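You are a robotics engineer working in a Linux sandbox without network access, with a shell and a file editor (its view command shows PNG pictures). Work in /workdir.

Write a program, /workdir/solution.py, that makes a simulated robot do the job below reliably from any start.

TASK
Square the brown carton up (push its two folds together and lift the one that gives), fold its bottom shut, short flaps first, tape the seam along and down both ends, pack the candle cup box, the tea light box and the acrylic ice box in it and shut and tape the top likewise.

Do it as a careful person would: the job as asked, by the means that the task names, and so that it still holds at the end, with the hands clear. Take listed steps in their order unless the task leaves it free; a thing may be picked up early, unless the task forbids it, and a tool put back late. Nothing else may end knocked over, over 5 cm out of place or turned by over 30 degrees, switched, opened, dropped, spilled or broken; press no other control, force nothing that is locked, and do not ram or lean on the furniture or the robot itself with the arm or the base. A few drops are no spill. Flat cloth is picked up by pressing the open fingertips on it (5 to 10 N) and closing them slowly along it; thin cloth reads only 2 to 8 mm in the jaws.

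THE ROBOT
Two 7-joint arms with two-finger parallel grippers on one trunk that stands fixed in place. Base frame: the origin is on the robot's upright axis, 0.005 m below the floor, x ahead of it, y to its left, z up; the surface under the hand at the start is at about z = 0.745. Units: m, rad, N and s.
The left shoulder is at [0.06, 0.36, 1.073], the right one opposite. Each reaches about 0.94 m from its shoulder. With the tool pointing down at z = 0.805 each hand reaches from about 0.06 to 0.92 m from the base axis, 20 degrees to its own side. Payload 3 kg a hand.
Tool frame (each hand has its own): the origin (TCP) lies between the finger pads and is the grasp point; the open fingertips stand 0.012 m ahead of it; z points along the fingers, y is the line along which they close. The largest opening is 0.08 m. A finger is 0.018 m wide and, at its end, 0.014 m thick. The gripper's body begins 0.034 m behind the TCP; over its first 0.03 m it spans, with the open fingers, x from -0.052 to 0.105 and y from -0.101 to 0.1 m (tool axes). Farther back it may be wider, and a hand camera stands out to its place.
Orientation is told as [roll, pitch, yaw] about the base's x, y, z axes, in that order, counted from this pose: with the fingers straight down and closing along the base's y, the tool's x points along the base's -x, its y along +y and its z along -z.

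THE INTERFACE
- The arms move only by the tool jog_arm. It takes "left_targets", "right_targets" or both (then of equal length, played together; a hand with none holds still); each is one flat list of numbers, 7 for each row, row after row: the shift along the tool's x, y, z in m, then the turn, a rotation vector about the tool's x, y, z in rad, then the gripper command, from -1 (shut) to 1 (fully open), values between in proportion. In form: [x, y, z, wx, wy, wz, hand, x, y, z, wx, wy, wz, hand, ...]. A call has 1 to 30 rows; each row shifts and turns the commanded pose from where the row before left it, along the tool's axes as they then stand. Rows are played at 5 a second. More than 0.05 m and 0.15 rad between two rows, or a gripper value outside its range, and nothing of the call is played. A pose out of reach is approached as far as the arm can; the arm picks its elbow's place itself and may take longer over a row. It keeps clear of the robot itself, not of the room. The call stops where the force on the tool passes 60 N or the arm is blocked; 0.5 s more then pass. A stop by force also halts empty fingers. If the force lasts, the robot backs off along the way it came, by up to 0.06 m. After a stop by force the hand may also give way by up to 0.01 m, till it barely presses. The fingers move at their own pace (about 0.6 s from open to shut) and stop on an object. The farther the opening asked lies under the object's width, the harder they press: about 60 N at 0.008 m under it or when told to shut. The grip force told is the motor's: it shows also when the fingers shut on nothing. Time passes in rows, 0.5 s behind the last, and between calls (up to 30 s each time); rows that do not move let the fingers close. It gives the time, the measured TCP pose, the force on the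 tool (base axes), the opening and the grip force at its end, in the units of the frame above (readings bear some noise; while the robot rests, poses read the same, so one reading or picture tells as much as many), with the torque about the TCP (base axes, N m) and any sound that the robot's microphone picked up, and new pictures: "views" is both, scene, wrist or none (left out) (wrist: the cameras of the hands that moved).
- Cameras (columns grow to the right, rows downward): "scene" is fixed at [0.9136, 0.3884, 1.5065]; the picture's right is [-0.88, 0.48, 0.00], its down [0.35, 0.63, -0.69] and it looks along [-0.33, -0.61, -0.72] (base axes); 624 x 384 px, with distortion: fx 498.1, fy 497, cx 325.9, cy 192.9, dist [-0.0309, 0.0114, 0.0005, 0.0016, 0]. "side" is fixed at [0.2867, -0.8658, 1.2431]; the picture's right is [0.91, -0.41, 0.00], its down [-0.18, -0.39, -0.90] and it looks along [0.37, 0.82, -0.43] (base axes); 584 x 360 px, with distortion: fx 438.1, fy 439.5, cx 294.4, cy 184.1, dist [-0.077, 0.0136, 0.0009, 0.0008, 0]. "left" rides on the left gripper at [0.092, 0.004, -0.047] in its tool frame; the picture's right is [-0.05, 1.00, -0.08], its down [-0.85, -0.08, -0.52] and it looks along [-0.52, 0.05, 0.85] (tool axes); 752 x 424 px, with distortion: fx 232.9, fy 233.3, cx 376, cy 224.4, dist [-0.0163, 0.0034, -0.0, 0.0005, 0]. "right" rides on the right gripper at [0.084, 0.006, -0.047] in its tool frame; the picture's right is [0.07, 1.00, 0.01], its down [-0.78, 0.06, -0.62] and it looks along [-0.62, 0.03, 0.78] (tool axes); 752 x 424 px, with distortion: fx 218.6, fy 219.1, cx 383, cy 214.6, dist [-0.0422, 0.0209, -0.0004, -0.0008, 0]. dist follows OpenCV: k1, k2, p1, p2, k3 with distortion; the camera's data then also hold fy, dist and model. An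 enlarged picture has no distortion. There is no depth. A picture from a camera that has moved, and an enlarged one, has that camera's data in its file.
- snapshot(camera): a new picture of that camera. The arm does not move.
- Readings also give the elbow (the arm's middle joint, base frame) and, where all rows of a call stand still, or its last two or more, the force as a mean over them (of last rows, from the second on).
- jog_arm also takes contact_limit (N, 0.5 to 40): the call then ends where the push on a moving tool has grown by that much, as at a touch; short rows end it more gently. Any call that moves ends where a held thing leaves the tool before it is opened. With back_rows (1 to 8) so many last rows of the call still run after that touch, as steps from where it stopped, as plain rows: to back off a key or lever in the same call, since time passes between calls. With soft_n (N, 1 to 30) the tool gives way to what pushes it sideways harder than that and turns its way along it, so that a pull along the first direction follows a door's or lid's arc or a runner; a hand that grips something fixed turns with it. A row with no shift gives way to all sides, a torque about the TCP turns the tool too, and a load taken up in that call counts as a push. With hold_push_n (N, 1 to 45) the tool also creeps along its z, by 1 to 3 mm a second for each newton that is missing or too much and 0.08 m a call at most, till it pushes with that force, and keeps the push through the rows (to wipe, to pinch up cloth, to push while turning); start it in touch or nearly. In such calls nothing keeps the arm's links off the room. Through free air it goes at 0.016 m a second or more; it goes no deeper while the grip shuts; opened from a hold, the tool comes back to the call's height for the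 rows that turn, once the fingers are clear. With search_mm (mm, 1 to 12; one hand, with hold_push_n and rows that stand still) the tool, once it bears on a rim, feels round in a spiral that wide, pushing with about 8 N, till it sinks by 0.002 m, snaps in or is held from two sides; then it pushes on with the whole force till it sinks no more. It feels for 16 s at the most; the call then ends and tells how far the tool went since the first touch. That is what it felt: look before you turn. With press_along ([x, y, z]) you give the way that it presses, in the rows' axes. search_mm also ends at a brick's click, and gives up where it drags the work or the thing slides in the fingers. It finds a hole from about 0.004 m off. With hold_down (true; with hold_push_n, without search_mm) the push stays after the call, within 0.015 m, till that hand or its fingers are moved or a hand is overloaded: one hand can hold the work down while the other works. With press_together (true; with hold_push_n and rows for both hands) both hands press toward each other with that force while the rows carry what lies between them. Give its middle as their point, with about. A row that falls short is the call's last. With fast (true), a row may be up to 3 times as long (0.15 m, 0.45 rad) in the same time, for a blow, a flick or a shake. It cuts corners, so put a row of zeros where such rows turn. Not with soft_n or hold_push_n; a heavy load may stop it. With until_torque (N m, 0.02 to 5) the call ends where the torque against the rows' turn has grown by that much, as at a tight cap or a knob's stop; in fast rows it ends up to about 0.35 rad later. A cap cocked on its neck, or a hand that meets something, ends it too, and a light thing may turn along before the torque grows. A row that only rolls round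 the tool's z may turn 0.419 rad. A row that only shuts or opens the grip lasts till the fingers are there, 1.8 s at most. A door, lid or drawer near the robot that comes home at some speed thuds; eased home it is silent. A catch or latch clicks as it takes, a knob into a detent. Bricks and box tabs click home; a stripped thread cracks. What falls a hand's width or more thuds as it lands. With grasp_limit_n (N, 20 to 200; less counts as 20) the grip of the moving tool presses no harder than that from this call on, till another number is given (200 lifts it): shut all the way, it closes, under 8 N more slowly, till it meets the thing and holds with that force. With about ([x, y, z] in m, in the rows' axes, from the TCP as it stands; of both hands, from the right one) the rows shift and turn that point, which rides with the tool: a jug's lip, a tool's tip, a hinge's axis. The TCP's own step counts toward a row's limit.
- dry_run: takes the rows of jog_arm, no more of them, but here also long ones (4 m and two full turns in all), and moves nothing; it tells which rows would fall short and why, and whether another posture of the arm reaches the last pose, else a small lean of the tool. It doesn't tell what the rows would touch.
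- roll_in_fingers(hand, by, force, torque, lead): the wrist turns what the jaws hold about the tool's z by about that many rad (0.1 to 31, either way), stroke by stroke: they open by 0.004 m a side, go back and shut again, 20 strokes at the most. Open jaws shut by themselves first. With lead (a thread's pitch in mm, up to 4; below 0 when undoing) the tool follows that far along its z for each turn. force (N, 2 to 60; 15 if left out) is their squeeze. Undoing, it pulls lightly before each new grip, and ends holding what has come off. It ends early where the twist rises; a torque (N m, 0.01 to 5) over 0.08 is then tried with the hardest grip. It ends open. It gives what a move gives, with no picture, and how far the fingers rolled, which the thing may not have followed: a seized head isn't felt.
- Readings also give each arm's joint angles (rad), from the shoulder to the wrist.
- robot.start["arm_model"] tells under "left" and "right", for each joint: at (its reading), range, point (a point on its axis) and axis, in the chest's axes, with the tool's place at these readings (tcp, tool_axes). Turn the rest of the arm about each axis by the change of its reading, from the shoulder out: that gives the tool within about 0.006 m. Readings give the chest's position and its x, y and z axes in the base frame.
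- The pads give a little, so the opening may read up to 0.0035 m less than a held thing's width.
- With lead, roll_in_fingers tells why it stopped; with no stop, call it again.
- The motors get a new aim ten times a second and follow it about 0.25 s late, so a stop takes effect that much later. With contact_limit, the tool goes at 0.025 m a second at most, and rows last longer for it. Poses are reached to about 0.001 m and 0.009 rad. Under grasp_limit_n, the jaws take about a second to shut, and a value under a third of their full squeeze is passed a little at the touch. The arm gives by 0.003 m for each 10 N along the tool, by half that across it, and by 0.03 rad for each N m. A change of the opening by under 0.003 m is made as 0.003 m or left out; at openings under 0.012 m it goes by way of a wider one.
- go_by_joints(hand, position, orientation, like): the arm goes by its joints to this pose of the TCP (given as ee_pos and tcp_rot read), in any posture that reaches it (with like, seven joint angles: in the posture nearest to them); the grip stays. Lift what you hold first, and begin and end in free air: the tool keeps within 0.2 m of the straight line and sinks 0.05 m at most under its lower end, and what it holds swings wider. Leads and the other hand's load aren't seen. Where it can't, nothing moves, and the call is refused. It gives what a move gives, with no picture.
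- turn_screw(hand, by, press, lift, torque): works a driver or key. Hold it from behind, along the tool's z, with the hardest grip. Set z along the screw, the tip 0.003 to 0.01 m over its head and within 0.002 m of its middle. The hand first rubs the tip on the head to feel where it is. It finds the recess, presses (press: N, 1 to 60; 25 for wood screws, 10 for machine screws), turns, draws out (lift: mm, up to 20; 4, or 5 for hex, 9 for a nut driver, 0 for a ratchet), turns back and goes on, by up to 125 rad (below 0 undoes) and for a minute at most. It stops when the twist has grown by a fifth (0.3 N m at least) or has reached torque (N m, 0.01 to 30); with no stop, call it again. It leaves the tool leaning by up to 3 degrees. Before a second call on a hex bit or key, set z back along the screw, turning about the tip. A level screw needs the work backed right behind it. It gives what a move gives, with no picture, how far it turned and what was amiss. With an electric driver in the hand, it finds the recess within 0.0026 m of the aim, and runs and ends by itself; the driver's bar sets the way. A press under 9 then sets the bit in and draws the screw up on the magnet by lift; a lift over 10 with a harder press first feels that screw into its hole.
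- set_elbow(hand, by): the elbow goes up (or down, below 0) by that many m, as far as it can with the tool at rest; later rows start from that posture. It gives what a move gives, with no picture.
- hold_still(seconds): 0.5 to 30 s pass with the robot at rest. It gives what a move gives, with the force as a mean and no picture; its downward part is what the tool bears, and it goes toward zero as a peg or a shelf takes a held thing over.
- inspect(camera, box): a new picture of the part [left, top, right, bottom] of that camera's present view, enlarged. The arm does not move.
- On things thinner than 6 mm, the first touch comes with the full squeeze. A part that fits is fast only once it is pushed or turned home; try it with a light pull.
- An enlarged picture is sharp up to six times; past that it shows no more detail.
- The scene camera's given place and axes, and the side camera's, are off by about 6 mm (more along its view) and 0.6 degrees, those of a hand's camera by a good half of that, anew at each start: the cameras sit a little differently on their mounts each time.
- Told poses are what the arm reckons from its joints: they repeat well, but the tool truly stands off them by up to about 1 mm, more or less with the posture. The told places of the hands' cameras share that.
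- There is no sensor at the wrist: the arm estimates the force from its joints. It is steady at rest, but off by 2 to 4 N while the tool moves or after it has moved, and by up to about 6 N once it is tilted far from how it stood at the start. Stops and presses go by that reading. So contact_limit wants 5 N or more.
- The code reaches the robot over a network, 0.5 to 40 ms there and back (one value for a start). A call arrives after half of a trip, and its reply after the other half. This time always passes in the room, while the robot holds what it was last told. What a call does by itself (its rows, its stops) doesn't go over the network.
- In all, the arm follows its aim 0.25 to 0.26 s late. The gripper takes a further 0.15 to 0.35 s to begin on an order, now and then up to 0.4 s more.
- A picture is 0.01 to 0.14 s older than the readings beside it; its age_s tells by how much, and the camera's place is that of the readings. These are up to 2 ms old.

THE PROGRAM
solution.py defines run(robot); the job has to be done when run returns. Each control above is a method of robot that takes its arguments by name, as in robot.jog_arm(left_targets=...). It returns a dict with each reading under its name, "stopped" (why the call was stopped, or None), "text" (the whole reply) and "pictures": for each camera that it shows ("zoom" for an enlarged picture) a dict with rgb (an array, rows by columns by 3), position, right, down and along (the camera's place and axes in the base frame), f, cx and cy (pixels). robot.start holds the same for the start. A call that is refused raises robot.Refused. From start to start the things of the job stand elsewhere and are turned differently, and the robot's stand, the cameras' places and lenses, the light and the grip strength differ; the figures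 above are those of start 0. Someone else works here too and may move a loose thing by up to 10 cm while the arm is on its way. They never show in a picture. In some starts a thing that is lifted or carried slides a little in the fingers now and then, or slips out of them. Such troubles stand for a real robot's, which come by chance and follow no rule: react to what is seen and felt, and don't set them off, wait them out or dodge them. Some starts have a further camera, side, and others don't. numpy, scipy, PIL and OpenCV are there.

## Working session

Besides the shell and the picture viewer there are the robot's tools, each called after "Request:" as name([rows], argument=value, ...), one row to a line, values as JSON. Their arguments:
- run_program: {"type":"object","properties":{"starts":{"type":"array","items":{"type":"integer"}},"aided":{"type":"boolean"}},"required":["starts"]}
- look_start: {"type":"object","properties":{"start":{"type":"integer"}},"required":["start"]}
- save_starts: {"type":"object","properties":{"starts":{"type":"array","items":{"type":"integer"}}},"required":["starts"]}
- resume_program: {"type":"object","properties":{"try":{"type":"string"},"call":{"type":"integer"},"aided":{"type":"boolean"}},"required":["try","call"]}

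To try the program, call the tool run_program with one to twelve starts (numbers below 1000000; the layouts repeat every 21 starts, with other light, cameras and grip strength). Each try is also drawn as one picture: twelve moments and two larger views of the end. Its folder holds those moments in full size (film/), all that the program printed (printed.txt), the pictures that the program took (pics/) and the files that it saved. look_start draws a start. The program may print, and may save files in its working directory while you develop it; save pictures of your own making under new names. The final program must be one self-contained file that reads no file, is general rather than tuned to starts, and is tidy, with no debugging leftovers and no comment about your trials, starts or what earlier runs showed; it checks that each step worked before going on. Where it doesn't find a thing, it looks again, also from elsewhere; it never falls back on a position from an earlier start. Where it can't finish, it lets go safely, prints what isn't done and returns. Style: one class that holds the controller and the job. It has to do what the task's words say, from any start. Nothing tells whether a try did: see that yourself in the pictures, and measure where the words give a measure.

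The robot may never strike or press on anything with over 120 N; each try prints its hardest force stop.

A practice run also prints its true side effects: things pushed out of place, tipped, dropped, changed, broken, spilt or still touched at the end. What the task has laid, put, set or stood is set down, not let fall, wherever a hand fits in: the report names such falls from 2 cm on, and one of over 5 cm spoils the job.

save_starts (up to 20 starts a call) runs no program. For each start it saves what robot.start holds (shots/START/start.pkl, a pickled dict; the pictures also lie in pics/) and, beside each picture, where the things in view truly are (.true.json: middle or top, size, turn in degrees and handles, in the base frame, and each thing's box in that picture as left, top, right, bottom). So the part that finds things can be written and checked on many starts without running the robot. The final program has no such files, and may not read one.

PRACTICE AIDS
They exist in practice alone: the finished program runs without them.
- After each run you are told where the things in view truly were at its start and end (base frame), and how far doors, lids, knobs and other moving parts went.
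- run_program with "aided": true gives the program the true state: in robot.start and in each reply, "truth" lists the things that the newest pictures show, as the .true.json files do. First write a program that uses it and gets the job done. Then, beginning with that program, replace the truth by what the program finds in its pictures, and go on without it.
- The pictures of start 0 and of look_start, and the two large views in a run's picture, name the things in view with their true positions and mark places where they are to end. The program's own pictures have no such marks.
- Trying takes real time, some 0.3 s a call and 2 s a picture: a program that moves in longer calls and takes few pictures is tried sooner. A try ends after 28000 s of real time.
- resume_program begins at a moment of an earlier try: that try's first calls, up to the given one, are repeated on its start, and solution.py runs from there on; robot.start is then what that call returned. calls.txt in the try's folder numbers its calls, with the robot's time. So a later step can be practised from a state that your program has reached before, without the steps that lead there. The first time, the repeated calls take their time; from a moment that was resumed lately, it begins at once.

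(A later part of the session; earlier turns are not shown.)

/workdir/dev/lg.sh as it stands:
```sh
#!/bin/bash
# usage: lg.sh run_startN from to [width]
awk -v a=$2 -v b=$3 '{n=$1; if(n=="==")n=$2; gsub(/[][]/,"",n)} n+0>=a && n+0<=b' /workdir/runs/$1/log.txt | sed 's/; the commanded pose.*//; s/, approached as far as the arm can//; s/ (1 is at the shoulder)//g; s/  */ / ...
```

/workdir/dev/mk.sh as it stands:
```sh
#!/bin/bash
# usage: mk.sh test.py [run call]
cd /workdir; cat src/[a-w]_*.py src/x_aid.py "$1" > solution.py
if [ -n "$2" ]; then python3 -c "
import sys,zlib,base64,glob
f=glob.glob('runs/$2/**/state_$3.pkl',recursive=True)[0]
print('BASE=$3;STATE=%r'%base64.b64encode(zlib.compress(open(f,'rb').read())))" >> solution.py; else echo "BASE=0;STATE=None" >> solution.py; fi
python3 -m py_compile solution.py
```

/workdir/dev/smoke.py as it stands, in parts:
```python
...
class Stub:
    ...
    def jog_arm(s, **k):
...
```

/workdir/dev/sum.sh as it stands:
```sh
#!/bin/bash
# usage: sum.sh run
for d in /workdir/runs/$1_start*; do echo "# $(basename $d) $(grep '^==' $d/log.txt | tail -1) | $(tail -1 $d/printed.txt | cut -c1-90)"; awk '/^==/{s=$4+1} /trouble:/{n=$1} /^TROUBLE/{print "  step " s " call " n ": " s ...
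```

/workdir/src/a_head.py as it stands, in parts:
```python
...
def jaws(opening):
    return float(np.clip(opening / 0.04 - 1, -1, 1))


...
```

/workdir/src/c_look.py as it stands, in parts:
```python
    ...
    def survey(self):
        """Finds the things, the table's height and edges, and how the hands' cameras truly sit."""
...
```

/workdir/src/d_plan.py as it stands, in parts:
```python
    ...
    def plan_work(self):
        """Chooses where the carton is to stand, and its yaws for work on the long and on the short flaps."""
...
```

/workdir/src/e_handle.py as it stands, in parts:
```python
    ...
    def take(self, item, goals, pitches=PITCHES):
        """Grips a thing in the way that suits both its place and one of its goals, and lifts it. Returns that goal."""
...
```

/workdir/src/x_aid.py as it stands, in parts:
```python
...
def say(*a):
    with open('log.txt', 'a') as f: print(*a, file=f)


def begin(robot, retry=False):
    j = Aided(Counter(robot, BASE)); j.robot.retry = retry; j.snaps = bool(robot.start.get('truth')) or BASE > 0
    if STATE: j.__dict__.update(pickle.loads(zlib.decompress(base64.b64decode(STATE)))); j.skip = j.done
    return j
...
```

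```bash
cd /workdir && dev/sum.sh 101 | cut -c1-200; dev/lg.sh 101_start76 12 50 170; grep -n "crack\|load: c\|60 N" runs/101_start78/log.txt | cut -c1-170; for d in runs/101_start*; do echo -n "$(basename $d) "; grep "load:" $d/log.txt | awk '{printf "%s:%.1f/%s ", substr($3,1,3), $(NF-2)*1000, $(NF-1)}'; echo; done
```

```text
# 101_start65 == 608 step 30 home t=1501 | The carton is packed, shut and taped.
  step 2 call 22: follow < move < shift < take < bring < clear_away < make_room < make_room_to_open stopped in row 4 (left hand): the held thing left the tool; the commanded pose is now the measured
  step 2 call 37: follow < move < shift < take < bring < clear_away < make_room < make_room_to_open stopped in row 4 (left hand): the held thing left the tool; the commanded pose is now the measured
# 101_start66 == 512 step 30 home t=1296 | The carton is packed, shut and taped.
# 101_start67 == 600 step 30 home t=1482 | The carton is packed, shut and taped.
  step 2 call 38: follow < travel < set_down < bring < clear_away < make_room < make_room_to_open stopped in row 4 (left hand): the held thing left the tool; the commanded pose is now the measured one
  step 2 call 53: follow < move < shift < take < bring < clear_away < make_room < make_room_to_open stopped in row 4 (left hand): the held thing left the tool; the commanded pose is now the measured
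  step 21 call 430: follow < move < shift < take < set_in < pack stopped in row 6 (left hand): the held thing left the tool; the commanded pose is now the measured one
# 101_start70 == 567 step 30 home t=1408 | The carton is packed, shut and taped.
# 101_start71 == 555 step 30 home t=1397 | The carton is packed, shut and taped.
# 101_start72 == 592 step 30 home t=1493 | The carton is packed, shut and taped.
  step 2 call 38: follow < travel < set_down < bring < clear_away < make_room < make_room_to_open stopped in row 7 (right hand): the held thing left the tool; the commanded pose is now the measured on
  step 17 call 336: follow < travel < look_from < approach < set_in < pack stopped in row 4 (right hand): the held thing left the tool; the commanded pose is now the measured one
  step 21 call 398: follow < travel < look_from < approach < set_in < pack stopped in row 13 (left hand): the held thing left the tool; the commanded pose is now the measured one
# 101_start73 == 596 step 30 home t=1501 | The carton is packed, shut and taped.
# 101_start75 == 554 step 30 home t=1391 | The carton is packed, shut and taped.
  step 19 call 352: take < set_in < pack the fingers met something beside the tea light box
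# 101_start76 == 12 step 1 survey t=50 | Stopped (the candle cup box is not in the fingers). Not done: finding the things and makin
  step 2 call 23: follow < travel < set_down < bring < clear_away < make_room < make_room_to_open stopped in row 1 (right hand): the held thing left the tool; the commanded pose is now the measured on
  step 2 call 39: follow < close_on < take < bring < clear_away < make_room < make_room_to_open stopped in row 4 (right hand): the held thing left the tool; the commanded pose is now the measured one
  step 2 call 55: check_load < take < bring < clear_away < make_room < make_room_to_open the candle cup box is not in the fingers
  step 2 call 72: check_load < take < bring < clear_away < make_room < make_room_to_open the candle cup box is not in the fingers
  step 2 call 98: check_load < take < bring < clear_away < make_room < make_room_to_open the candle cup box is not in the fingers
# 101_start78 == 571 step 30 home t=1411 | The carton is packed, shut and taped.
  step 17 call 320: follow < close_on < take < bring < clear_away < set_in < pack stopped in row 6 (left hand): the held thing left the tool; the commanded pose is now the measured one
# 101_start82 == 503 step 30 home t=1284 | The carton is packed, shut and taped.
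# 101_start83 == 514 step 30 home t=1293 | The carton is packed, shut and taped.
== 12 step 1 survey t=50
12 work: [ 0.608 -0.016 0. ] {True: 0, False: -90} []
14 found: candle cup box off [-1. 2. -0.] yaw -0.0 support 0.80
17 approach: candle cup box off [-1. 2. -0.] yaw -0.0 | there off [-1. 1. -0.] yaw 0.1 | gain -0.00 support 0.74
 [21] ['heard: crack', 'stopped in row 1 (right hand): the held thing left the tool
23 trouble: L[-1.8 -0.8 -1.2] R[-1.4 1.3 0.8] | th 2.0 mid [ 0.629 -0.109 0.747] yaw -14.2
28 found: carton off [-3. -0. -0.] yaw 0.3 ang 2.0 support 0.51
28 work: [ 0.608 -0.016 0. ] {True: 0, False: -90} []
31 found: candle cup box off [ 3. 0. -0.] yaw 0.3 support 0.61
34 approach: candle cup box off [ 3. 0. -0.] yaw 0.3 | there off [-5. 0. -0.] yaw -0.1 | gain 0.00 support 0.53
 [37] ['stopped in row 4 (right hand): the held thing left the tool
39 trouble: L[-0.7 0. -0.6] R[0.1 0.8 3.1] | th 2.0 mid [ 0.629 -0.109 0.747] yaw -14.2
44 found: carton off [-3. -0. -0.] yaw 0.2 ang 2.0 support 0.51
44 work: [ 0.608 -0.016 0. ] {True: 0, False: -90} []
47 found: candle cup box off [ 8. -0. -0.] yaw -0.0 support 0.69
49 approach: candle cup box off [ 8. -0. -0.] yaw -0.0 | there off [ 9. -2. -0.] yaw 0.4 | gain 0.03 support 0.47
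6:22 load: candle cup box off [-2. -2. -0.] yaw -0.1 pitch -0.0 shift [-3.5  0.  -1.3] support 0.54 gap 0.0503 14 N
19:  [63] ['stopped in row 5 (left hand): the force on the tool passed its limit at 60 N (the readings are from after the stop); the commanded pose is now the measured on
60:187 load: candle cup box off [-2. -2. -2.] yaw -0.3 pitch -0.7 shift [-2.4  0.  -0.2] support 0.66 gap 0.0500 15 N
123:  [318] ['heard: crack', 'stopped in row 6 (left hand): the held thing left the tool; the commanded pose is now the measured one']
131:341 load: candle cup box off [ 2.  2. -6.] yaw -0.3 pitch 0.5 shift [0.4 0.  9.1] support 0.56 gap 0.0414 22 N
101_start65 can:50.5/5 tea:40.3/6 acr:49.0/8 tap:22.0/35 tap:22.0/36 can:50.2/5 tea:40.3/6 tea:40.3/6 acr:49.3/8 acr:49.0/7 tap:22.0/36 tap:22.0/36 
101_start66 acr:49.9/13 can:51.8/10 tea:41.8/10 tap:22.0/26 tap:22.0/26 can:51.5/11 tea:41.5/10 acr:49.6/10 tap:22.0/26 tap:22.0/26 tap:22.0/26 
101_start67 can:51.2/16 tea:41.6/15 acr:49.5/19 acr:49.5/16 tap:22.1/33 tap:22.1/33 can:51.2/15 tea:41.3/16 tea:41.3/16 acr:49.5/16 tap:22.1/33 tap:22.1/33 
101_start70 can:50.8/9 tea:40.3/12 tea:40.6/7 tap:22.0/49 tap:22.0/49 can:50.8/9 tea:40.6/8 tea:40.6/10 acr:49.3/14 tap:22.0/49 tap:22.0/49 
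101_start71 can:51.3/11 tea:41.5/12 acr:49.7/16 tap:22.0/40 tap:22.0/40 can:51.3/11 tea:41.6/12 tea:41.3/12 acr:49.7/15 tap:22.0/40 tap:22.0/40 
101_start72 can:50.9/25 tea:37.2/21 acr:49.2/21 tap:22.1/59 tap:22.1/59 can:50.9/16 tea:37.2/22 acr:49.2/23 tap:22.1/59 tap:22.1/59 
101_start73 can:51.1/9 tea:41.2/9 acr:49.7/13 acr:49.5/13 tap:22.0/34 tap:22.0/34 can:51.1/10 tea:41.2/10 acr:49.5/10 tap:22.0/34 tap:22.0/34 
101_start75 tea:41.3/10 acr:49.8/11 tap:22.0/37 tap:22.0/37 can:51.2/8 tea:41.0/10 acr:49.4/10 tap:22.0/37 tap:22.0/37 
101_start76 <:0.0/the <:0.0/the <:0.0/the 
101_start78 can:50.3/14 tea:40.4/14 can:50.0/15 tap:22.0/59 tap:22.0/59 can:41.4/22 tea:40.1/14 tea:40.1/13 acr:49.2/17 tap:22.0/59 tap:22.0/59 
101_start82 can:51.5/15 tea:41.7/19 tap:21.8/49 tap:21.8/48 can:51.1/18 tea:41.3/18 acr:49.5/18 tap:21.8/49 tap:21.8/49 
101_start83 can:51.5/12 tea:41.8/12 acr:50.0/11 tap:22.0/30 tap:22.0/30 can:51.7/12 tea:41.5/12 acr:49.8/12 tap:22.0/30 tap:22.0/29 
```

```bash
cd /workdir && for r in 085_start50 087_start50 088_start50 088_start24 088_start58 088_start14 089_start50; do echo "## $r"; cat runs/$r/log.txt runs/$r/printed.txt 2>/dev/null | grep -v "found\|approach\|^==\|work:" | cut -c1-260 | head -9; done; sed -n '/^def guarded/,$p' runs/088_start50/solution.py | tail -n +4 | cut -c1-220 | head -30
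```

```text
## 085_start50
0.0683
0.052 | 0.0571 0.0 N  | 0.0524 0.0 N 
0.0515 | 0.0561 0.0 N  | 0.0513 1.5 N 
0.051 | 0.0554 0.2 N  | 0.0513 1.8 N 
0.0505 | 0.0551 0.0 N  | 0.0510 3.0 N 
0.05 | 0.0551 0.0 N  | 0.0503 0.1 N ['heard: crack', 'stopped in row 4 (left hand): the held thing left ']
0.0495 | 0.0544 0.0 N  | 0.0493 0.1 N 
0.049 | 0.0544 0.0 N  | 0.0493 0.1 N 
0.0485 | 0.0534 0.1 N  | 0.0483 0.1 N 
## 087_start50
empty 0.0000>0.0000 22.3 0.0300>0.0299  0.0 0.0000>0.0000  6.6 0.0800>0.0799  0.1
candle cup box right
0.0560>0.0561  0.1 0.0517>0.0520  0.3
[-0.6 -0.5 -0.4 -0.4 -0.8] 0.0520  0.0
  [34] ['heard: crack']
0.0560>0.0561  0.0 CRACK 0.0513>0.0510  0.1
[20.7 21.5 22.9 23.4 -5.4] 0.0510  0.0
shallow 0.0490>0.0490  0.0
.. 
## 088_start50
  [11] ['stopped in row 12 (right han']
T can 56.0>56.1 51.0>50.7  6.0 [ 5.8  9.6 -1.8] 50.7  5.3
  [28] ['heard: crack', 'stopped in row 3 (right hand): the held thing left the tool; the commanded pose is now the measured one']
T can 56.0>55.4 50.4>44.2 11.0 CRACK [0.2 0.2 0.4] 50.7  0.2
T can 56.0>55.8 49.6>49.6  0.2 [ 0.3  0.1 -0.5] 49.6  0.1
T tea 46.0>45.6 41.0>41.5  2.3 [ 4.   2.7 -1.8] 41.5  2.1
T tea 46.0>46.2 40.4>41.1  2.5 [ 3.8  3.8 -0.3] 41.1  2.4
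T tea 46.0>46.2 39.6>40.8  5.4 [ 3.4  4.7 -2.6] 40.8  5.1
T acr 54.0>54.1 49.0>49.6  2.0 [ 4.2  2.8 -2.7] 49.6  2.2
## 088_start24
  [11] ['stopped in row 14 (left hand']
T acr 54.0>53.9 49.0>49.6  3.3 [ 4.4  4.7 -1.4] 49.6  2.9
  [28] ['heard: crack', 'stopped in row 5 (left hand): the held thing left the tool; the commanded pose is now the measured one']
T acr 54.0>53.6 48.4>57.7  3.1 CRACK [-0.6 -0.2 -2. ] 47.4  0.0
T acr 54.0>54.2 47.6>47.4  0.0 [-0.2  0.1 -2.6] 47.4  0.1
## 088_start58
  [11] ['stopped in row 10 (left hand']
  [17] ['heard: crack', 'stopped in row 2 (right hand): the held thing left the tool; the commanded pose is now the measured one']
T can 56.0>55.9 51.0>46.7 25.7 CRACK [0.4 0.6 0. ] 51.3  0.1
T can 56.0>56.2 50.4>52.1  0.1 [-0.1 -0.3 -0.5] 52.1  0.0
T can 56.0>56.2 49.6>49.4  0.2 [ 0.5  0.3 -1.2] 49.4  0.1
T tea 46.0>46.4 41.0>42.2  0.0 [-0.4 -0.5 -1.5] 42.2  0.0
T tea 46.0>46.4 40.4>41.4  9.1 [ 3.4  7.  -0.9] 41.4  9.0
T tea 46.0>46.4 39.6>41.4 12.6 [ 4.2  8.2 -0.8] 41.4 12.2
T acr 54.0>54.0 49.0>49.8  4.0 [ 3.2  5.2 -3.5] 49.8  4.1
## 088_start14
  [11] ['stopped in row 14 (left hand']
T can 56.0>56.0 51.0>51.1  6.6 [ 4.5  3.3 -3.8] 51.1  6.6
T can 56.0>56.0 50.4>51.1  5.9 [ 4.7  6.2 -1.7] 51.1  6.1
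T can 56.0>56.2 49.6>50.9  9.3 [ 4.4  6.7 -2.9] 50.9  9.6
T tea 46.0>45.8 41.0>42.8  0.1 [-1.5  5.4 -0.9] 41.2  8.0
T tea 46.0>46.2 40.4>41.2  6.5 [7.1 7.8 0.4] 41.2  6.4
T tea 46.0>46.4 39.6>41.0  9.9 [ 6.8 10.7 -0.2] 41.0  9.8
T acr 54.0>54.3 49.0>49.6  7.5 [ 3.   4.7 -0.9] 49.6  6.8
T acr 54.0>53.6 48.4>49.6  8.5 [ 3.   6.1 -1.9] 49.6  9.1
## 089_start50
20 1 56.1 50.3 56.1 50.3 56.1 50.3 56.1 50.3 56.1 50.3 56.1 50.3 56.1 50.3 56.1 50.3 56.1 50.3
20 2 56.1 50.3 56.1 50.3 56.1 50.3 56.1 50.3 56.1 50.3 56.1 50.3 56.1 50.3 56.1 50.3 56.1 50.3
20 3 56.1 50.3 56.1 50.3 56.1 50.3 56.1 50.3 56.1 50.3 56.1 50.3 56.1 50.3 56.1 50.3 56.1 50.3
20 5 56.1 50.3 56.1 50.3 56.1 50.3 56.1 50.3 56.1 50.3 56.1 50.3 56.1 50.3 56.1 50.3 56.1 50.3
200 1 56.1 50.3 56.1 50.3 56.1 50.3 56.1 50.3 56.1 50.3 56.1 50.3 56.1 50.3 56.1 50.3 56.1 50.3
200 2 56.1 50.3 56.1 50.3 56.1 50.3 56.1 50.3 56.1 50.3 56.1 50.3 56.1 50.3 56.1 50.3 56.1 50.3
200 3 56.1 50.3 56.1 50.3 56.1 50.3 56.1 50.3 56.1 50.3 56.1 50.3 56.1 50.3 56.1 50.3 56.1 50.3
200 5 56.1 50.3 56.1 50.3 56.1 50.3 56.1 50.3 56.1 50.3 56.1 50.3 56.1 50.3 56.1 50.3 56.1 50.3
big1 68.3 47.9 68.0 48.6 67.7 48.6 67.7 48.6 67.7 49.0 67.7 50.7 67.7 48.6 67.7 48.6 67.7 49.0

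def run(robot):
    s = begin(robot); s.skip = 0; s.survey()
    def tell(h): return '%.1f %4.1f%s' % (s.gap(h) * 1000, s.reading[h + '_finger_force'], ' CRACK' * ('crack' in s.reading['text']))
    def g(h, w, n=5, limit=20):
        s.grip[h] = jaws(w)
        s.reading = s.robot.jog_arm(**{h + '_targets': [0, 0, 0, 0, 0, 0, jaws(w)] * n}, grasp_limit_n=limit); return '%.1f>' % (w * 1000) + tell(h)
    def slide(h):
        s.wait(0.5); f0 = s.force(h)[2]; out = []
        for _ in range(2):
            s.shift([h], -UP * 0.0018); s.wait(0.5); out.append(round(s.force(h)[2] - f0, 1))
        s.shift([h], UP * 0.012, speed=0.03); s.shift([h], -UP * 0.001, speed=0.03); s.wait(1); out.append(round(s.force(h)[2] - f0, 1))
        t = tell(h); s.shift([h], -UP * 0.0074, speed=0.03)
        return np.array(out), t
    def close_on(h, item):
        w = item.size[1]
        for d in (0.001, 0.0016, 0.0024):
            say('T', item.name[:3], g(h, w + 0.004)[:9], g(h, w - d), *slide(h))
        raise RuntimeError
    s.close_on = close_on
    for b in s.boxes:
        if not s.free_grips(b): continue
        try: s.take(b, [b])
        except RuntimeError as e:
            if str(e): say('T ..', str(e)[:60])
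            s.aim = {h: s.pose(h) for h in HANDS}; s.settle(HANDS, jaws(0.068)); s.withdraw(HANDS, 0.04); s.settle(HANDS, OPEN)
BASE=0;STATE=None
```

```bash
cd /workdir && for r in 095_start50 097_start58 099_start50 099_start14 100_start50 100_start24; do echo "## $r"; cat runs/$r/log.txt runs/$r/printed.txt 2>/dev/null | grep -v "found\|approach\|^==\|work:" | cut -c1-300 | head -7; done; sed -n '/^def guarded/,$p' runs/100_start50/solution.py | tail -n +4 | cut -c1-220 | head -24
```

```text
## 095_start50
  [11] ['stopped in row 10 (left hand']
T candle cup box right
T 0 -1.0/3 -1.0/3 -1.0/4 -1.0/3
T 1 -1.0/3 -1.0/3 -1.0/3 -1.0/4
T 2 -1.0/4 -1.0/2 -1.0/3 -1.0/3
T 3 -1.0/4 -1.0/3 -1.0/3 -1.0/3
T 4 -1.0/3 -1.0/4 -1.0/4 -1.0/3
## 097_start58
46.7/26CS 1.2s
## 099_start50
  [11] ['stopped in row 10 (right han']
T can r 4.5: 0 | CRACK
T tea r 4.5: 0 | CRACK
T acr l 4.5: 16 -2.7..-2.7 8..10 | 5.5: 10 -3.4..-3.8 6..10 | 3.8: 2 -3.1..-3.4 3..4 | CRACK
## 099_start14
  [11] ['stopped in row 14 (left hand']
T can r 4.5: 16 -2.0..-2.6 10..14 | 5.5: 10 -3.2..-3.5 10..14 | 3.8: 0 | CRACK
T tea l 4.5: 16 -1.7..-1.7 15..17 | 5.5: 10 -1.7..-1.9 16..17 | 3.8: 10 -1.7..-1.7 11..13 | 7.0: 6 -1.9..-1.9 16..17 | 60.0: 3 -1.9..-1.9 16..17 |
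T acr r 4.5: 16 -0.8..-0.8 16..17 | 5.5: 10 -0.8..-0.8 16..17 | 3.8: 10 -0.8..-0.8 16..17 | 7.0: 6 -0.8..-0.8 16..17 | 60.0: 3 -0.8..-1.0 16..17 |
## 100_start50
  [11] ['stopped in row 11 (right han']
T can r 3.2: 0 | CRACK
T tea r 3.2: 2 -2.2..-2.2 3..6 | CRACK
T acr l 3.2: 12 -1.4..-1.7 6..9 | 3.2: 8 -1.4..-1.4 6..7 | 4.0: 8 -1.7..-2.1 9..10 |
## 100_start24
  [11] ['stopped in row 13 (left hand']
T acr l 3.2: 12 -1.0..-1.0 8..12 | 3.2: 8 -1.0..-1.0 8..9 | 4.0: 8 -1.3..-1.3 12..13 |

def run(robot):
    s = begin(robot); s.skip = 0; s.survey(); rng = np.random.default_rng(1)
    def g(h, w, n, **k):
        return robot.jog_arm(**{h + '_targets': [0, 0, 0, 0, 0, 0, jaws(w / 1000)] * n}, **k)
    def close_on(h, item):
        w = item.size[1] * 1000; out = []
        for d, n, two in ((3.2, 12, 1), (3.2, 8, 0), (4, 8, 1)):
            R = []
            for k in range(n):
                g(h, w + 16 + rng.uniform(-4, 0), 2, grasp_limit_n=200)
                o = robot.jog_arm(**{h + '_targets': [0, 0, 0, 0, 0, 0, jaws((w + 0.8) / 1000)] * 2 * two + [0, 0, 0, 0, 0, 0, jaws((w - d) / 1000)] * 6})
                if 'crack' in o['text'] or o['stopped']: break
                R.append((o[h + '_finger_gap'] * 1000 - w, o[h + '_finger_force']))
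            R = np.array(R).reshape(-1, 2)
            out.append('%.1f: %d' % (d, len(R)) + (' %.1f..%.1f %.0f..%.0f' % (R[:, 0].max(), R[:, 0].min(), R[:, 1].min(), R[:, 1].max()) if len(R) else '') + ' |')
            if len(R) < n: out.append('CRACK'); break
        say('T', item.name[:3], h[0], *out)
        raise RuntimeError
    s.close_on = close_on
    for b in s.boxes:
        if not s.free_grips(b): continue
        for attempt in range(2):
            try: s.find(b); s.take(b, [b])
```

```bash
cd /workdir && for r in 090 091 092 093 094 096 098; do echo "## $r"; cat runs/${r}_start58/log.txt runs/${r}_start58/printed.txt 2>/dev/null | grep -v "found\|approach\|^==\|work:" | cut -c1-330 | head -7;  done; cat > tmp/t.py <<'E'

def run(robot):
    s = begin(robot); s.skip = 0; s.survey(); s.plan_work()
    def g(h, w, n, **k):
        o = robot.jog_arm(**{h + '_targets': [0, 0, 0, 0, 0, 0, jaws(w / 1000)] * n}, **k)
        return '%.1f/%.0f' % (o[h + '_finger_gap'] * 1000, o[h + '_finger_force'])
    def close_on(h, item):
        say('T full', g(h, 0, 6))
        for d in (0.3, 0.6, 0.8, 1.0, 1.2, 1.4, 1.6, 1.9, 2.2, 2.6, 3.3, 5):
            g(h, 38, 3)
            say('T %.1f' % d, *[g(h, 22 - d, 1) for _ in range(6)])
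        raise RuntimeError
    s.close_on = close_on
    try: s.take(s.gun, [s.gun])
    except RuntimeError as e: say('T', e)
E
dev/mk.sh tmp/t.py
```

```text
## 090
  [11] ['stopped in row 10 (left hand']
dry keys ['stopped', 'text', 'every row is in reach', 'truth', 'pictures']
inspect keys ['stopped', 'text', '14.90 times; it has an f, cx and cy of its own', 'truth', 'pictures'] None 62.8
T 22.0/13 22.0/14 22.0/14 22.0/13 22.0/13 22.0/14 22.0/14 22.0/13 22.0/13 8.0
T 22.0/14 22.0/13 22.0/14 22.0/14 22.0/13 22.0/14 22.0/13 22.0/13 22.0/14 8.1
T 22.0/14 22.0/13 22.0/13 22.0/13 22.0/13 22.0/13 22.0/13 22.0/14 22.0/14 8.0
T 22.0/13 22.0/14 22.0/13 22.0/13 22.0/14 22.0/13 22.0/13 22.0/13 22.0/14 8.0
## 091
T 5.6  |  | 1.7 1.7 1.7 | 1.7 1.7 1.7 | 1.4 1.4 1.4 | 1.4 1.4 1.4 | -1.3 -1.3 -1.3 | -0.9 -1.3 -1.3 | 1.4 1.4 1.4 | 1.4 1.4 1.4 | 1.0 1.0 1.0 | 1.0 1.0 1.0 | -1.2 -1.2 -1.2 | 0.7 -1.2 -1.2 | 2.1 -0.9 -0.9 |  | 1.7 1.7 1.7 | 1.3 1.3 1.3 | 1.4 1.4 1.4 | 0.7 0.7 0.7 | 1.8 -1.3 -1.3 | 1.0 1.0 1.0 | 1.4 1.4 1.4 | 1.8 1.8 1.8 | 1.0 1.
T 19  |  |  |  |  | 0.7 0.7 0.7 | 0.6 0.6 0.6 |  |  |  | 2.9 -0.2 -0.2 | 3.4 0.2 0.2 |  |  |  | 3.3 0.2 0.2 | 0.6 0.6 0.6 |  | 2.9 0.3 0.3 |  |  | 1.0 -0.1 -0.1 |  |  |  | 2.9 -0.2 -0.2 |  |  |  | 0.6 0.2 0.2 | -0.6 -0.6 -0.6 | 1.0 -0.2 -0.2 |  | 0.7 0.3 0.3 |  |  | 2.5 -0.5 -0.5 |  |  | 
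T 3.2  | -0.9 -0.9 -0.9 |  |  | -0.5 -0.5 -0.5 | 0.7 0.7 0.7 |  |  |  |  |  |  |  |  |  | -0.9 -0.9 -0.9 |  |  | -0.5 -0.5 -0.5 | 0.7 0.7 0.7 |  |  |  |  |  |  |  |  |  | -0.9 -0.9 -0.9 |  |  | -0.5 -0.5 -0.5 | 0.7 0.7 0.7 |  |  |  |  |  | 
## 092
68.20 55.9/0 F[3.2, 1.4, 0.8]
69.50 46.7/25 F[1.9, 1.3, 2.7] CRACK STOP
['time: 69.5', "right joints allow a turn about the tool's z of: [3.316, -2.793]", 'heard: crack', 'stopped in row 2 (right hand): the held thing left the tool; the commanded pose is now the measured one']
70.50 51.3/0 F[2.6, 1.5, 0.9]
71.50 51.3/0 F[2.7, 1.7, 0.9]
72.50 51.3/0 F[2.7, 1.8, 0.9]
## 093
68.20 55.9/0 F[3.2, 1.4, 0.8]
69.50 46.7/25 F[1.9, 1.3, 2.7] CRACK STOP
['time: 69.5', "right joints allow a turn about the tool's z of: [3.316, -2.793]", 'heard: crack', 'stopped in row 1 (right hand): the held thing left the tool; the commanded pose is now the measured one']
70.50 51.3/0 F[2.6, 1.5, 0.9]
71.50 51.3/0 F[2.7, 1.7, 0.9]
72.50 51.3/0 F[2.7, 1.8, 0.9]
## 094
68.20 55.9/0 F[3.2, 1.4, 0.8]
69.50 52.1/0 F[2.2, 1.7, -0.3]
['time: 69.5', "right joints allow a turn about the tool's z of: [3.491, -2.793]"]
70.50 52.1/0 F[2.2, 1.8, -0.4]
71.60 52.1/0 F[2.2, 1.8, -0.5]
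72.60 52.1/0 F[2.3, 1.8, -0.6]
## 096
69.40 46.7/25 F[2.8, 0.6, 2.9] CRACK STOP
70.10 51.3/0 F[3.5, 1.7, 1.4]
70.80 51.3/0 F[3.3, 1.8, 1.3]
71.50 51.3/0 F[3.5, 1.8, 1.2]
## 098
5 8.0>3.00:3.9/0 0.9s | 6.9>2.00:3.1/0 1.0s | 5.8>1.00:2.0/0 0.9s |
3.2 3.9>0.50:0.1/0 1.2s | 3.1>0.25:0.1/0 1.3s | 3.5>0.00:0.4/0 1.2s | 2.7>-0.25:0.1/1 1.2s | 3.1>-0.50:-0.3/3 1.3s | 2.7>-0.75:-0.7/10 1.2s | 2.3>-1.00:-5.3/26CS 1.2s |
```

Request:
run_program(starts=[76,82], aided=true)

```text
start 76: the program crashed; ended at 58 s after 14 calls; force stops 0; side effects: none; picture: runs/102_start76/film.png
truly, at the start (base frame, m): brown carton middle [0.564, -0.093, 0.742], turned -14.0 degrees; candle cup box middle [0.702, 0.075, 0.762], turned 83.0 degrees; brown carton inside top [0.553, -0.136, 0.812], turned -14.0 degrees; tea light box middle [0.631, 0.121, 0.76], turned -104.0 degrees; acrylic ice box middle [0.487, 0.17, 0.761], turned 55.0 degrees; red tape gun middle [0.541, -0.353, 0.77], turned 57.0 degrees; brown carton left bottom flap middle [0.518, -0.165, 0.749], turned to 0.0 degrees (shut 90.0, open 0.0); brown carton front bottom flap middle [0.543, -0.175, 0.742], turned to 0.0 degrees (shut 90.0, open 0.0); brown carton left wall middle [0.537, -0.086, 0.749], turned to 2.0 degrees (shut 90.0, open 0.0); brown carton back bottom flap middle [0.674, -0.208, 0.751], turned to 0.0 degrees (shut 90.0, open 0.0); brown carton left top flap middle [0.557, -0.007, 0.749], turned to 0.0 degrees (shut 90.0, open 0.0); brown carton right bottom flap middle [0.702, -0.211, 0.745], turned to -0.0 degrees (shut 90.0, open 0.0); brown carton back wall middle [0.695, -0.126, 0.751], turned to 178.0 degrees (shut 90.0, open 0.0); brown carton front top flap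 middle [0.585, -0.01, 0.742], turned to 0.0 degrees (shut 90.0, open 0.0); brown carton back top flap middle [0.716, -0.043, 0.751], turned to 0.0 degrees (shut 90.0, open 0.0)
truly, at the end (base frame, m): brown carton middle [0.564, -0.093, 0.742], turned -14.0 degrees; candle cup box middle [0.702, 0.075, 0.762], turned 83.0 degrees; brown carton inside top [0.553, -0.136, 0.812], turned -14.0 degrees; tea light box middle [0.631, 0.121, 0.76], turned -104.0 degrees; acrylic ice box middle [0.487, 0.17, 0.761], turned 55.0 degrees; red tape gun middle [0.541, -0.353, 0.77], turned 57.0 degrees; brown carton front bottom flap middle [0.543, -0.175, 0.742], turned to 0.0 degrees (shut 90.0, open 0.0); brown carton left bottom flap middle [0.518, -0.165, 0.749], turned to 0.0 degrees (shut 90.0, open 0.0); brown carton back bottom flap middle [0.674, -0.208, 0.751], turned to 0.0 degrees (shut 90.0, open 0.0); brown carton right bottom flap middle [0.702, -0.211, 0.745], turned to -0.0 degrees (shut 90.0, open 0.0); brown carton left wall middle [0.537, -0.086, 0.749], turned to 2.0 degrees (shut 90.0, open 0.0); brown carton back wall middle [0.695, -0.126, 0.751], turned to 178.0 degrees (shut 90.0, open 0.0); brown carton left top flap middle [0.557, -0.007, 0.749], turned to 0.0 degrees (shut 90.0, open 0.0); brown carton front top flap middle [0.585, -0.01, 0.742], turned to 0.0 degrees (shut 90.0, open 0.0); brown carton back top flap middle [0.716, -0.043, 0.751], turned to 0.0 degrees (shut 90.0, open 0.0)
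truly, parts that move: brown carton left bottom flap turns from 90 (shut) to 0 (open) degrees: 0 at the start, 0 to 0 on the way, 0 at the end; brown carton front bottom flap turns from 90 (shut) to 0 (open) degrees: 0 at the start, 0 to 0 on the way, 0 at the end; brown carton left wall turns from 90 (shut) to 0 (open) degrees: 2 at the start, 2 to 2 on the way, 2 at the end; brown carton back bottom flap turns from 90 (shut) to 0 (open) degrees: 0 at the start, 0 to 0 on the way, 0 at the end; brown carton left top flap turns from 90 (shut) to 0 (open) degrees: 0 at the start, 0 to 0 on the way, 0 at the end; brown carton right bottom flap turns from 90 (shut) to 0 (open) degrees: -0 at the start, -0 to -0 on the way, -0 at the end; brown carton back wall turns from 90 (shut) to 0 (open) degrees: 178 at the start, 178 to 178 on the way, 178 at the end; brown carton front top flap turns from 90 (shut) to 0 (open) degrees: 0 at the start, 0 to 0 on the way, 0 at the end
Traceback (most recent call last):
  File "solution.py", line 1962, in run
    try: s.take(s.gun, [s.gun])
         ~~~~~~^^^^^^^^^^^^^^^^
  File "solution.py", line 1258, in take
    self.approach(item, {hand: raised(pose, 0.05)})
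    ~~~~~~~~~~~~~^^^^^^^^^^^^^^^^^^^^^^^^^^^^^^^^^^
  File "solution.py", line 1044, in approach
    views, there, elsewhere = self.look_from(goals), changed(item), changed(item)
                              ~~~~~~~~~~~~~~^^^^^^^
  File "solution.py", line 1025, in look_from
    return self.look(list(goals))
           ~~~~~~~~~^^^^^^^^^^^^^
  File "solution.py", line 1913, in look
    if s.work: pickle.dump(dict(pics=pics, truth=s.robot.last, state=s.state()), open('look_%d.pkl' % s.robot.n, 'wb'))
               ~~~~~~~~~~~^^^^^^^^^^^^^^^^^^^^^^^^^^^^^^^^^^^^^^^^^^^^^^^^^^^^^^^^^^^^^^^^^^^^^^^^^^^^^^^^^^^^^^^^^^^^^
AttributeError: Can't get local object 'run.<locals>.close_on'

start 82: the program crashed; ended at 60 s after 14 calls; force stops 0; side effects: none; picture: runs/102_start82/film.png
truly, at the start (base frame, m): brown carton middle [0.398, -0.128, 0.735], turned -89.0 degrees; candle cup box middle [0.542, 0.036, 0.754], turned 70.0 degrees; brown carton inside top [0.353, -0.129, 0.804], turned -89.0 degrees; tea light box middle [0.46, 0.14, 0.752], turned -47.0 degrees; acrylic ice box middle [0.694, 0.088, 0.753], turned -102.0 degrees; leaflet middle [0.794, -0.275, 0.866], turned -107.0 degrees; brown carton back top flap middle [0.486, -0.261, 0.743], turned to 0.0 degrees (shut 90.0, open 0.0); brown carton back wall middle [0.4, -0.263, 0.743], turned to 178.0 degrees (shut 90.0, open 0.0); brown carton right wall middle [0.401, -0.291, 0.737], turned to 2.0 degrees (shut 90.0, open 0.0); brown carton front top flap middle [0.483, -0.127, 0.735], turned to 0.0 degrees (shut 90.0, open 0.0); brown carton left top flap middle [0.478, -0.099, 0.741], turned to 0.0 degrees (shut 90.0, open 0.0); red tape gun middle [0.479, -0.524, 0.762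], turned -55.0 degrees; brown carton left wall middle [0.397, -0.101, 0.741], turned to 2.0 degrees (shut 90.0, open 0.0); brown carton right bottom flap middle [0.32, -0.292, 0.737], turned to -0.0 degrees (shut 90.0, open 0.0); brown carton back bottom flap middle [0.315, -0.265, 0.743], turned to 0.0 degrees (shut 90.0, open 0.0); brown carton left bottom flap middle [0.316, -0.102, 0.741], turned to 0.0 degrees (shut 90.0, open 0.0)
truly, at the end (base frame, m): brown carton middle [0.398, -0.128, 0.735], turned -89.0 degrees; candle cup box middle [0.542, 0.036, 0.754], turned 70.0 degrees; brown carton inside top [0.353, -0.129, 0.804], turned -89.0 degrees; tea light box middle [0.46, 0.14, 0.752], turned -47.0 degrees; acrylic ice box middle [0.694, 0.088, 0.753], turned -102.0 degrees; red tape gun middle [0.479, -0.524, 0.762], turned -55.0 degrees; brown carton right wall middle [0.401, -0.291, 0.737], turned to 2.0 degrees (shut 90.0, open 0.0); brown carton right top flap middle [0.482, -0.289, 0.737], turned to -0.0 degrees (shut 90.0, open 0.0); brown carton back wall middle [0.4, -0.263, 0.743], turned to 178.0 degrees (shut 90.0, open 0.0); brown carton back top flap middle [0.486, -0.261, 0.743], turned to 0.0 degrees (shut 90.0, open 0.0); brown carton right bottom flap middle [0.32, -0.292, 0.737], turned to -0.0 degrees (shut 90.0, open 0.0); brown carton back bottom flap middle [0.315, -0.265, 0.743], turned to 0.0 degrees (shut 90.0, open 0.0); brown carton front top flap middle [0.483, -0.127, 0.735], turned to 0.0 degrees (shut 90.0, open 0.0); brown carton front bottom flap middle [0.313, -0.13, 0.735], turned to 0.0 degrees (shut 90.0, open 0.0); brown carton left wall middle [0.397, -0.101, 0.741], turned to 2.0 degrees (shut 90.0, open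 0.0); brown carton left top flap middle [0.478, -0.099, 0.741], turned to 0.0 degrees (shut 90.0, open 0.0)
truly, parts that move: brown carton back top flap turns from 90 (shut) to 0 (open) degrees: 0 at the start, 0 to 0 on the way, 0 at the end; brown carton back wall turns from 90 (shut) to 0 (open) degrees: 178 at the start, 178 to 178 on the way, 178 at the end; brown carton right wall turns from 90 (shut) to 0 (open) degrees: 2 at the start, 2 to 2 on the way, 2 at the end; brown carton front top flap turns from 90 (shut) to 0 (open) degrees: 0 at the start, 0 to 0 on the way, 0 at the end; brown carton left top flap turns from 90 (shut) to 0 (open) degrees: 0 at the start, 0 to 0 on the way, 0 at the end; brown carton left wall turns from 90 (shut) to 0 (open) degrees: 2 at the start, 2 to 2 on the way, 2 at the end; brown carton right bottom flap turns from 90 (shut) to 0 (open) degrees: -0 at the start, -0 to -0 on the way, -0 at the end; brown carton back bottom flap turns from 90 (shut) to 0 (open) degrees: 0 at the start, 0 to 0 on the way, 0 at the end
Traceback (most recent call last):
  File "solution.py", line 1962, in run
    try: s.take(s.gun, [s.gun])
         ~~~~~~^^^^^^^^^^^^^^^^
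  File "solution.py", line 1258, in take
    self.approach(item, {hand: raised(pose, 0.05)})
    ~~~~~~~~~~~~~^^^^^^^^^^^^^^^^^^^^^^^^^^^^^^^^^^
  File "solution.py", line 1044, in approach
    views, there, elsewhere = self.look_from(goals), changed(item), changed(item)
                              ~~~~~~~~~~~~~~^^^^^^^
  File "solution.py", line 1025, in look_from
    return self.look(list(goals))
           ~~~~~~~~~^^^^^^^^^^^^^
  File "solution.py", line 1913, in look
    if s.work: pickle.dump(dict(pics=pics, truth=s.robot.last, state=s.state()), open('look_%d.pkl' % s.robot.n, 'wb'))
               ~~~~~~~~~~~^^^^^^^^^^^^^^^^^^^^^^^^^^^^^^^^^^^^^^^^^^^^^^^^^^^^^^^^^^^^^^^^^^^^^^^^^^^^^^^^^^^^^^^^^^^^^
AttributeError: Can't get local object 'run.<locals>.close_on'
```

```bash
cd /workdir && paste <(grep ^T runs/102_start76/log.txt) <(grep ^T runs/102_start82/log.txt)
```

```text
(no output)
```

```bash
cd /workdir && ls && wc -l src/*.py && cat dev/mk.sh && cat dev/retry.py && cat tmp/t.py
```

```text
__pycache__
crop.py
data
dev
mont.py
old
pics
runs
shots
show.py
solution.py
src
start0
tmp
   217 src/a_head.py
   357 src/a_image.py
   222 src/a_poses.py
   138 src/b_motion.py
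   124 src/c_look.py
   150 src/d_plan.py
   193 src/e_handle.py
    79 src/f_open.py
   174 src/g_flaps.py
   121 src/h_tape.py
    61 src/j_job.py
   112 src/x_aid.py
  1948 total
#!/bin/bash
# usage: mk.sh test.py [run call]
cd /workdir; cat src/[a-w]_*.py src/x_aid.py "$1" > solution.py
if [ -n "$2" ]; then python3 -c "
import sys,zlib,base64,glob
f=glob.glob('runs/$2/**/state_$3.pkl',recursive=True)[0]
print('BASE=$3;STATE=%r'%base64.b64encode(zlib.compress(open(f,'rb').read())))" >> solution.py; else echo "BASE=0;STATE=None" >> solution.py; fi
python3 -m py_compile solution.py

def run(robot):
    guarded(begin(robot, True))

def run(robot):
    s = begin(robot); s.skip = 0; s.survey(); s.plan_work()
    def g(h, w, n, **k):
        o = robot.jog_arm(**{h + '_targets': [0, 0, 0, 0, 0, 0, jaws(w / 1000)] * n}, **k)
        return '%.1f/%.0f' % (o[h + '_finger_gap'] * 1000, o[h + '_finger_force'])
    def close_on(h, item):
        say('T full', g(h, 0, 6))
        for d in (0.3, 0.6, 0.8, 1.0, 1.2, 1.4, 1.6, 1.9, 2.2, 2.6, 3.3, 5):
            g(h, 38, 3)
            say('T %.1f' % d, *[g(h, 22 - d, 1) for _ in range(6)])
        raise RuntimeError
    s.close_on = close_on
    try: s.take(s.gun, [s.gun])
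    except RuntimeError as e: say('T', e)
```

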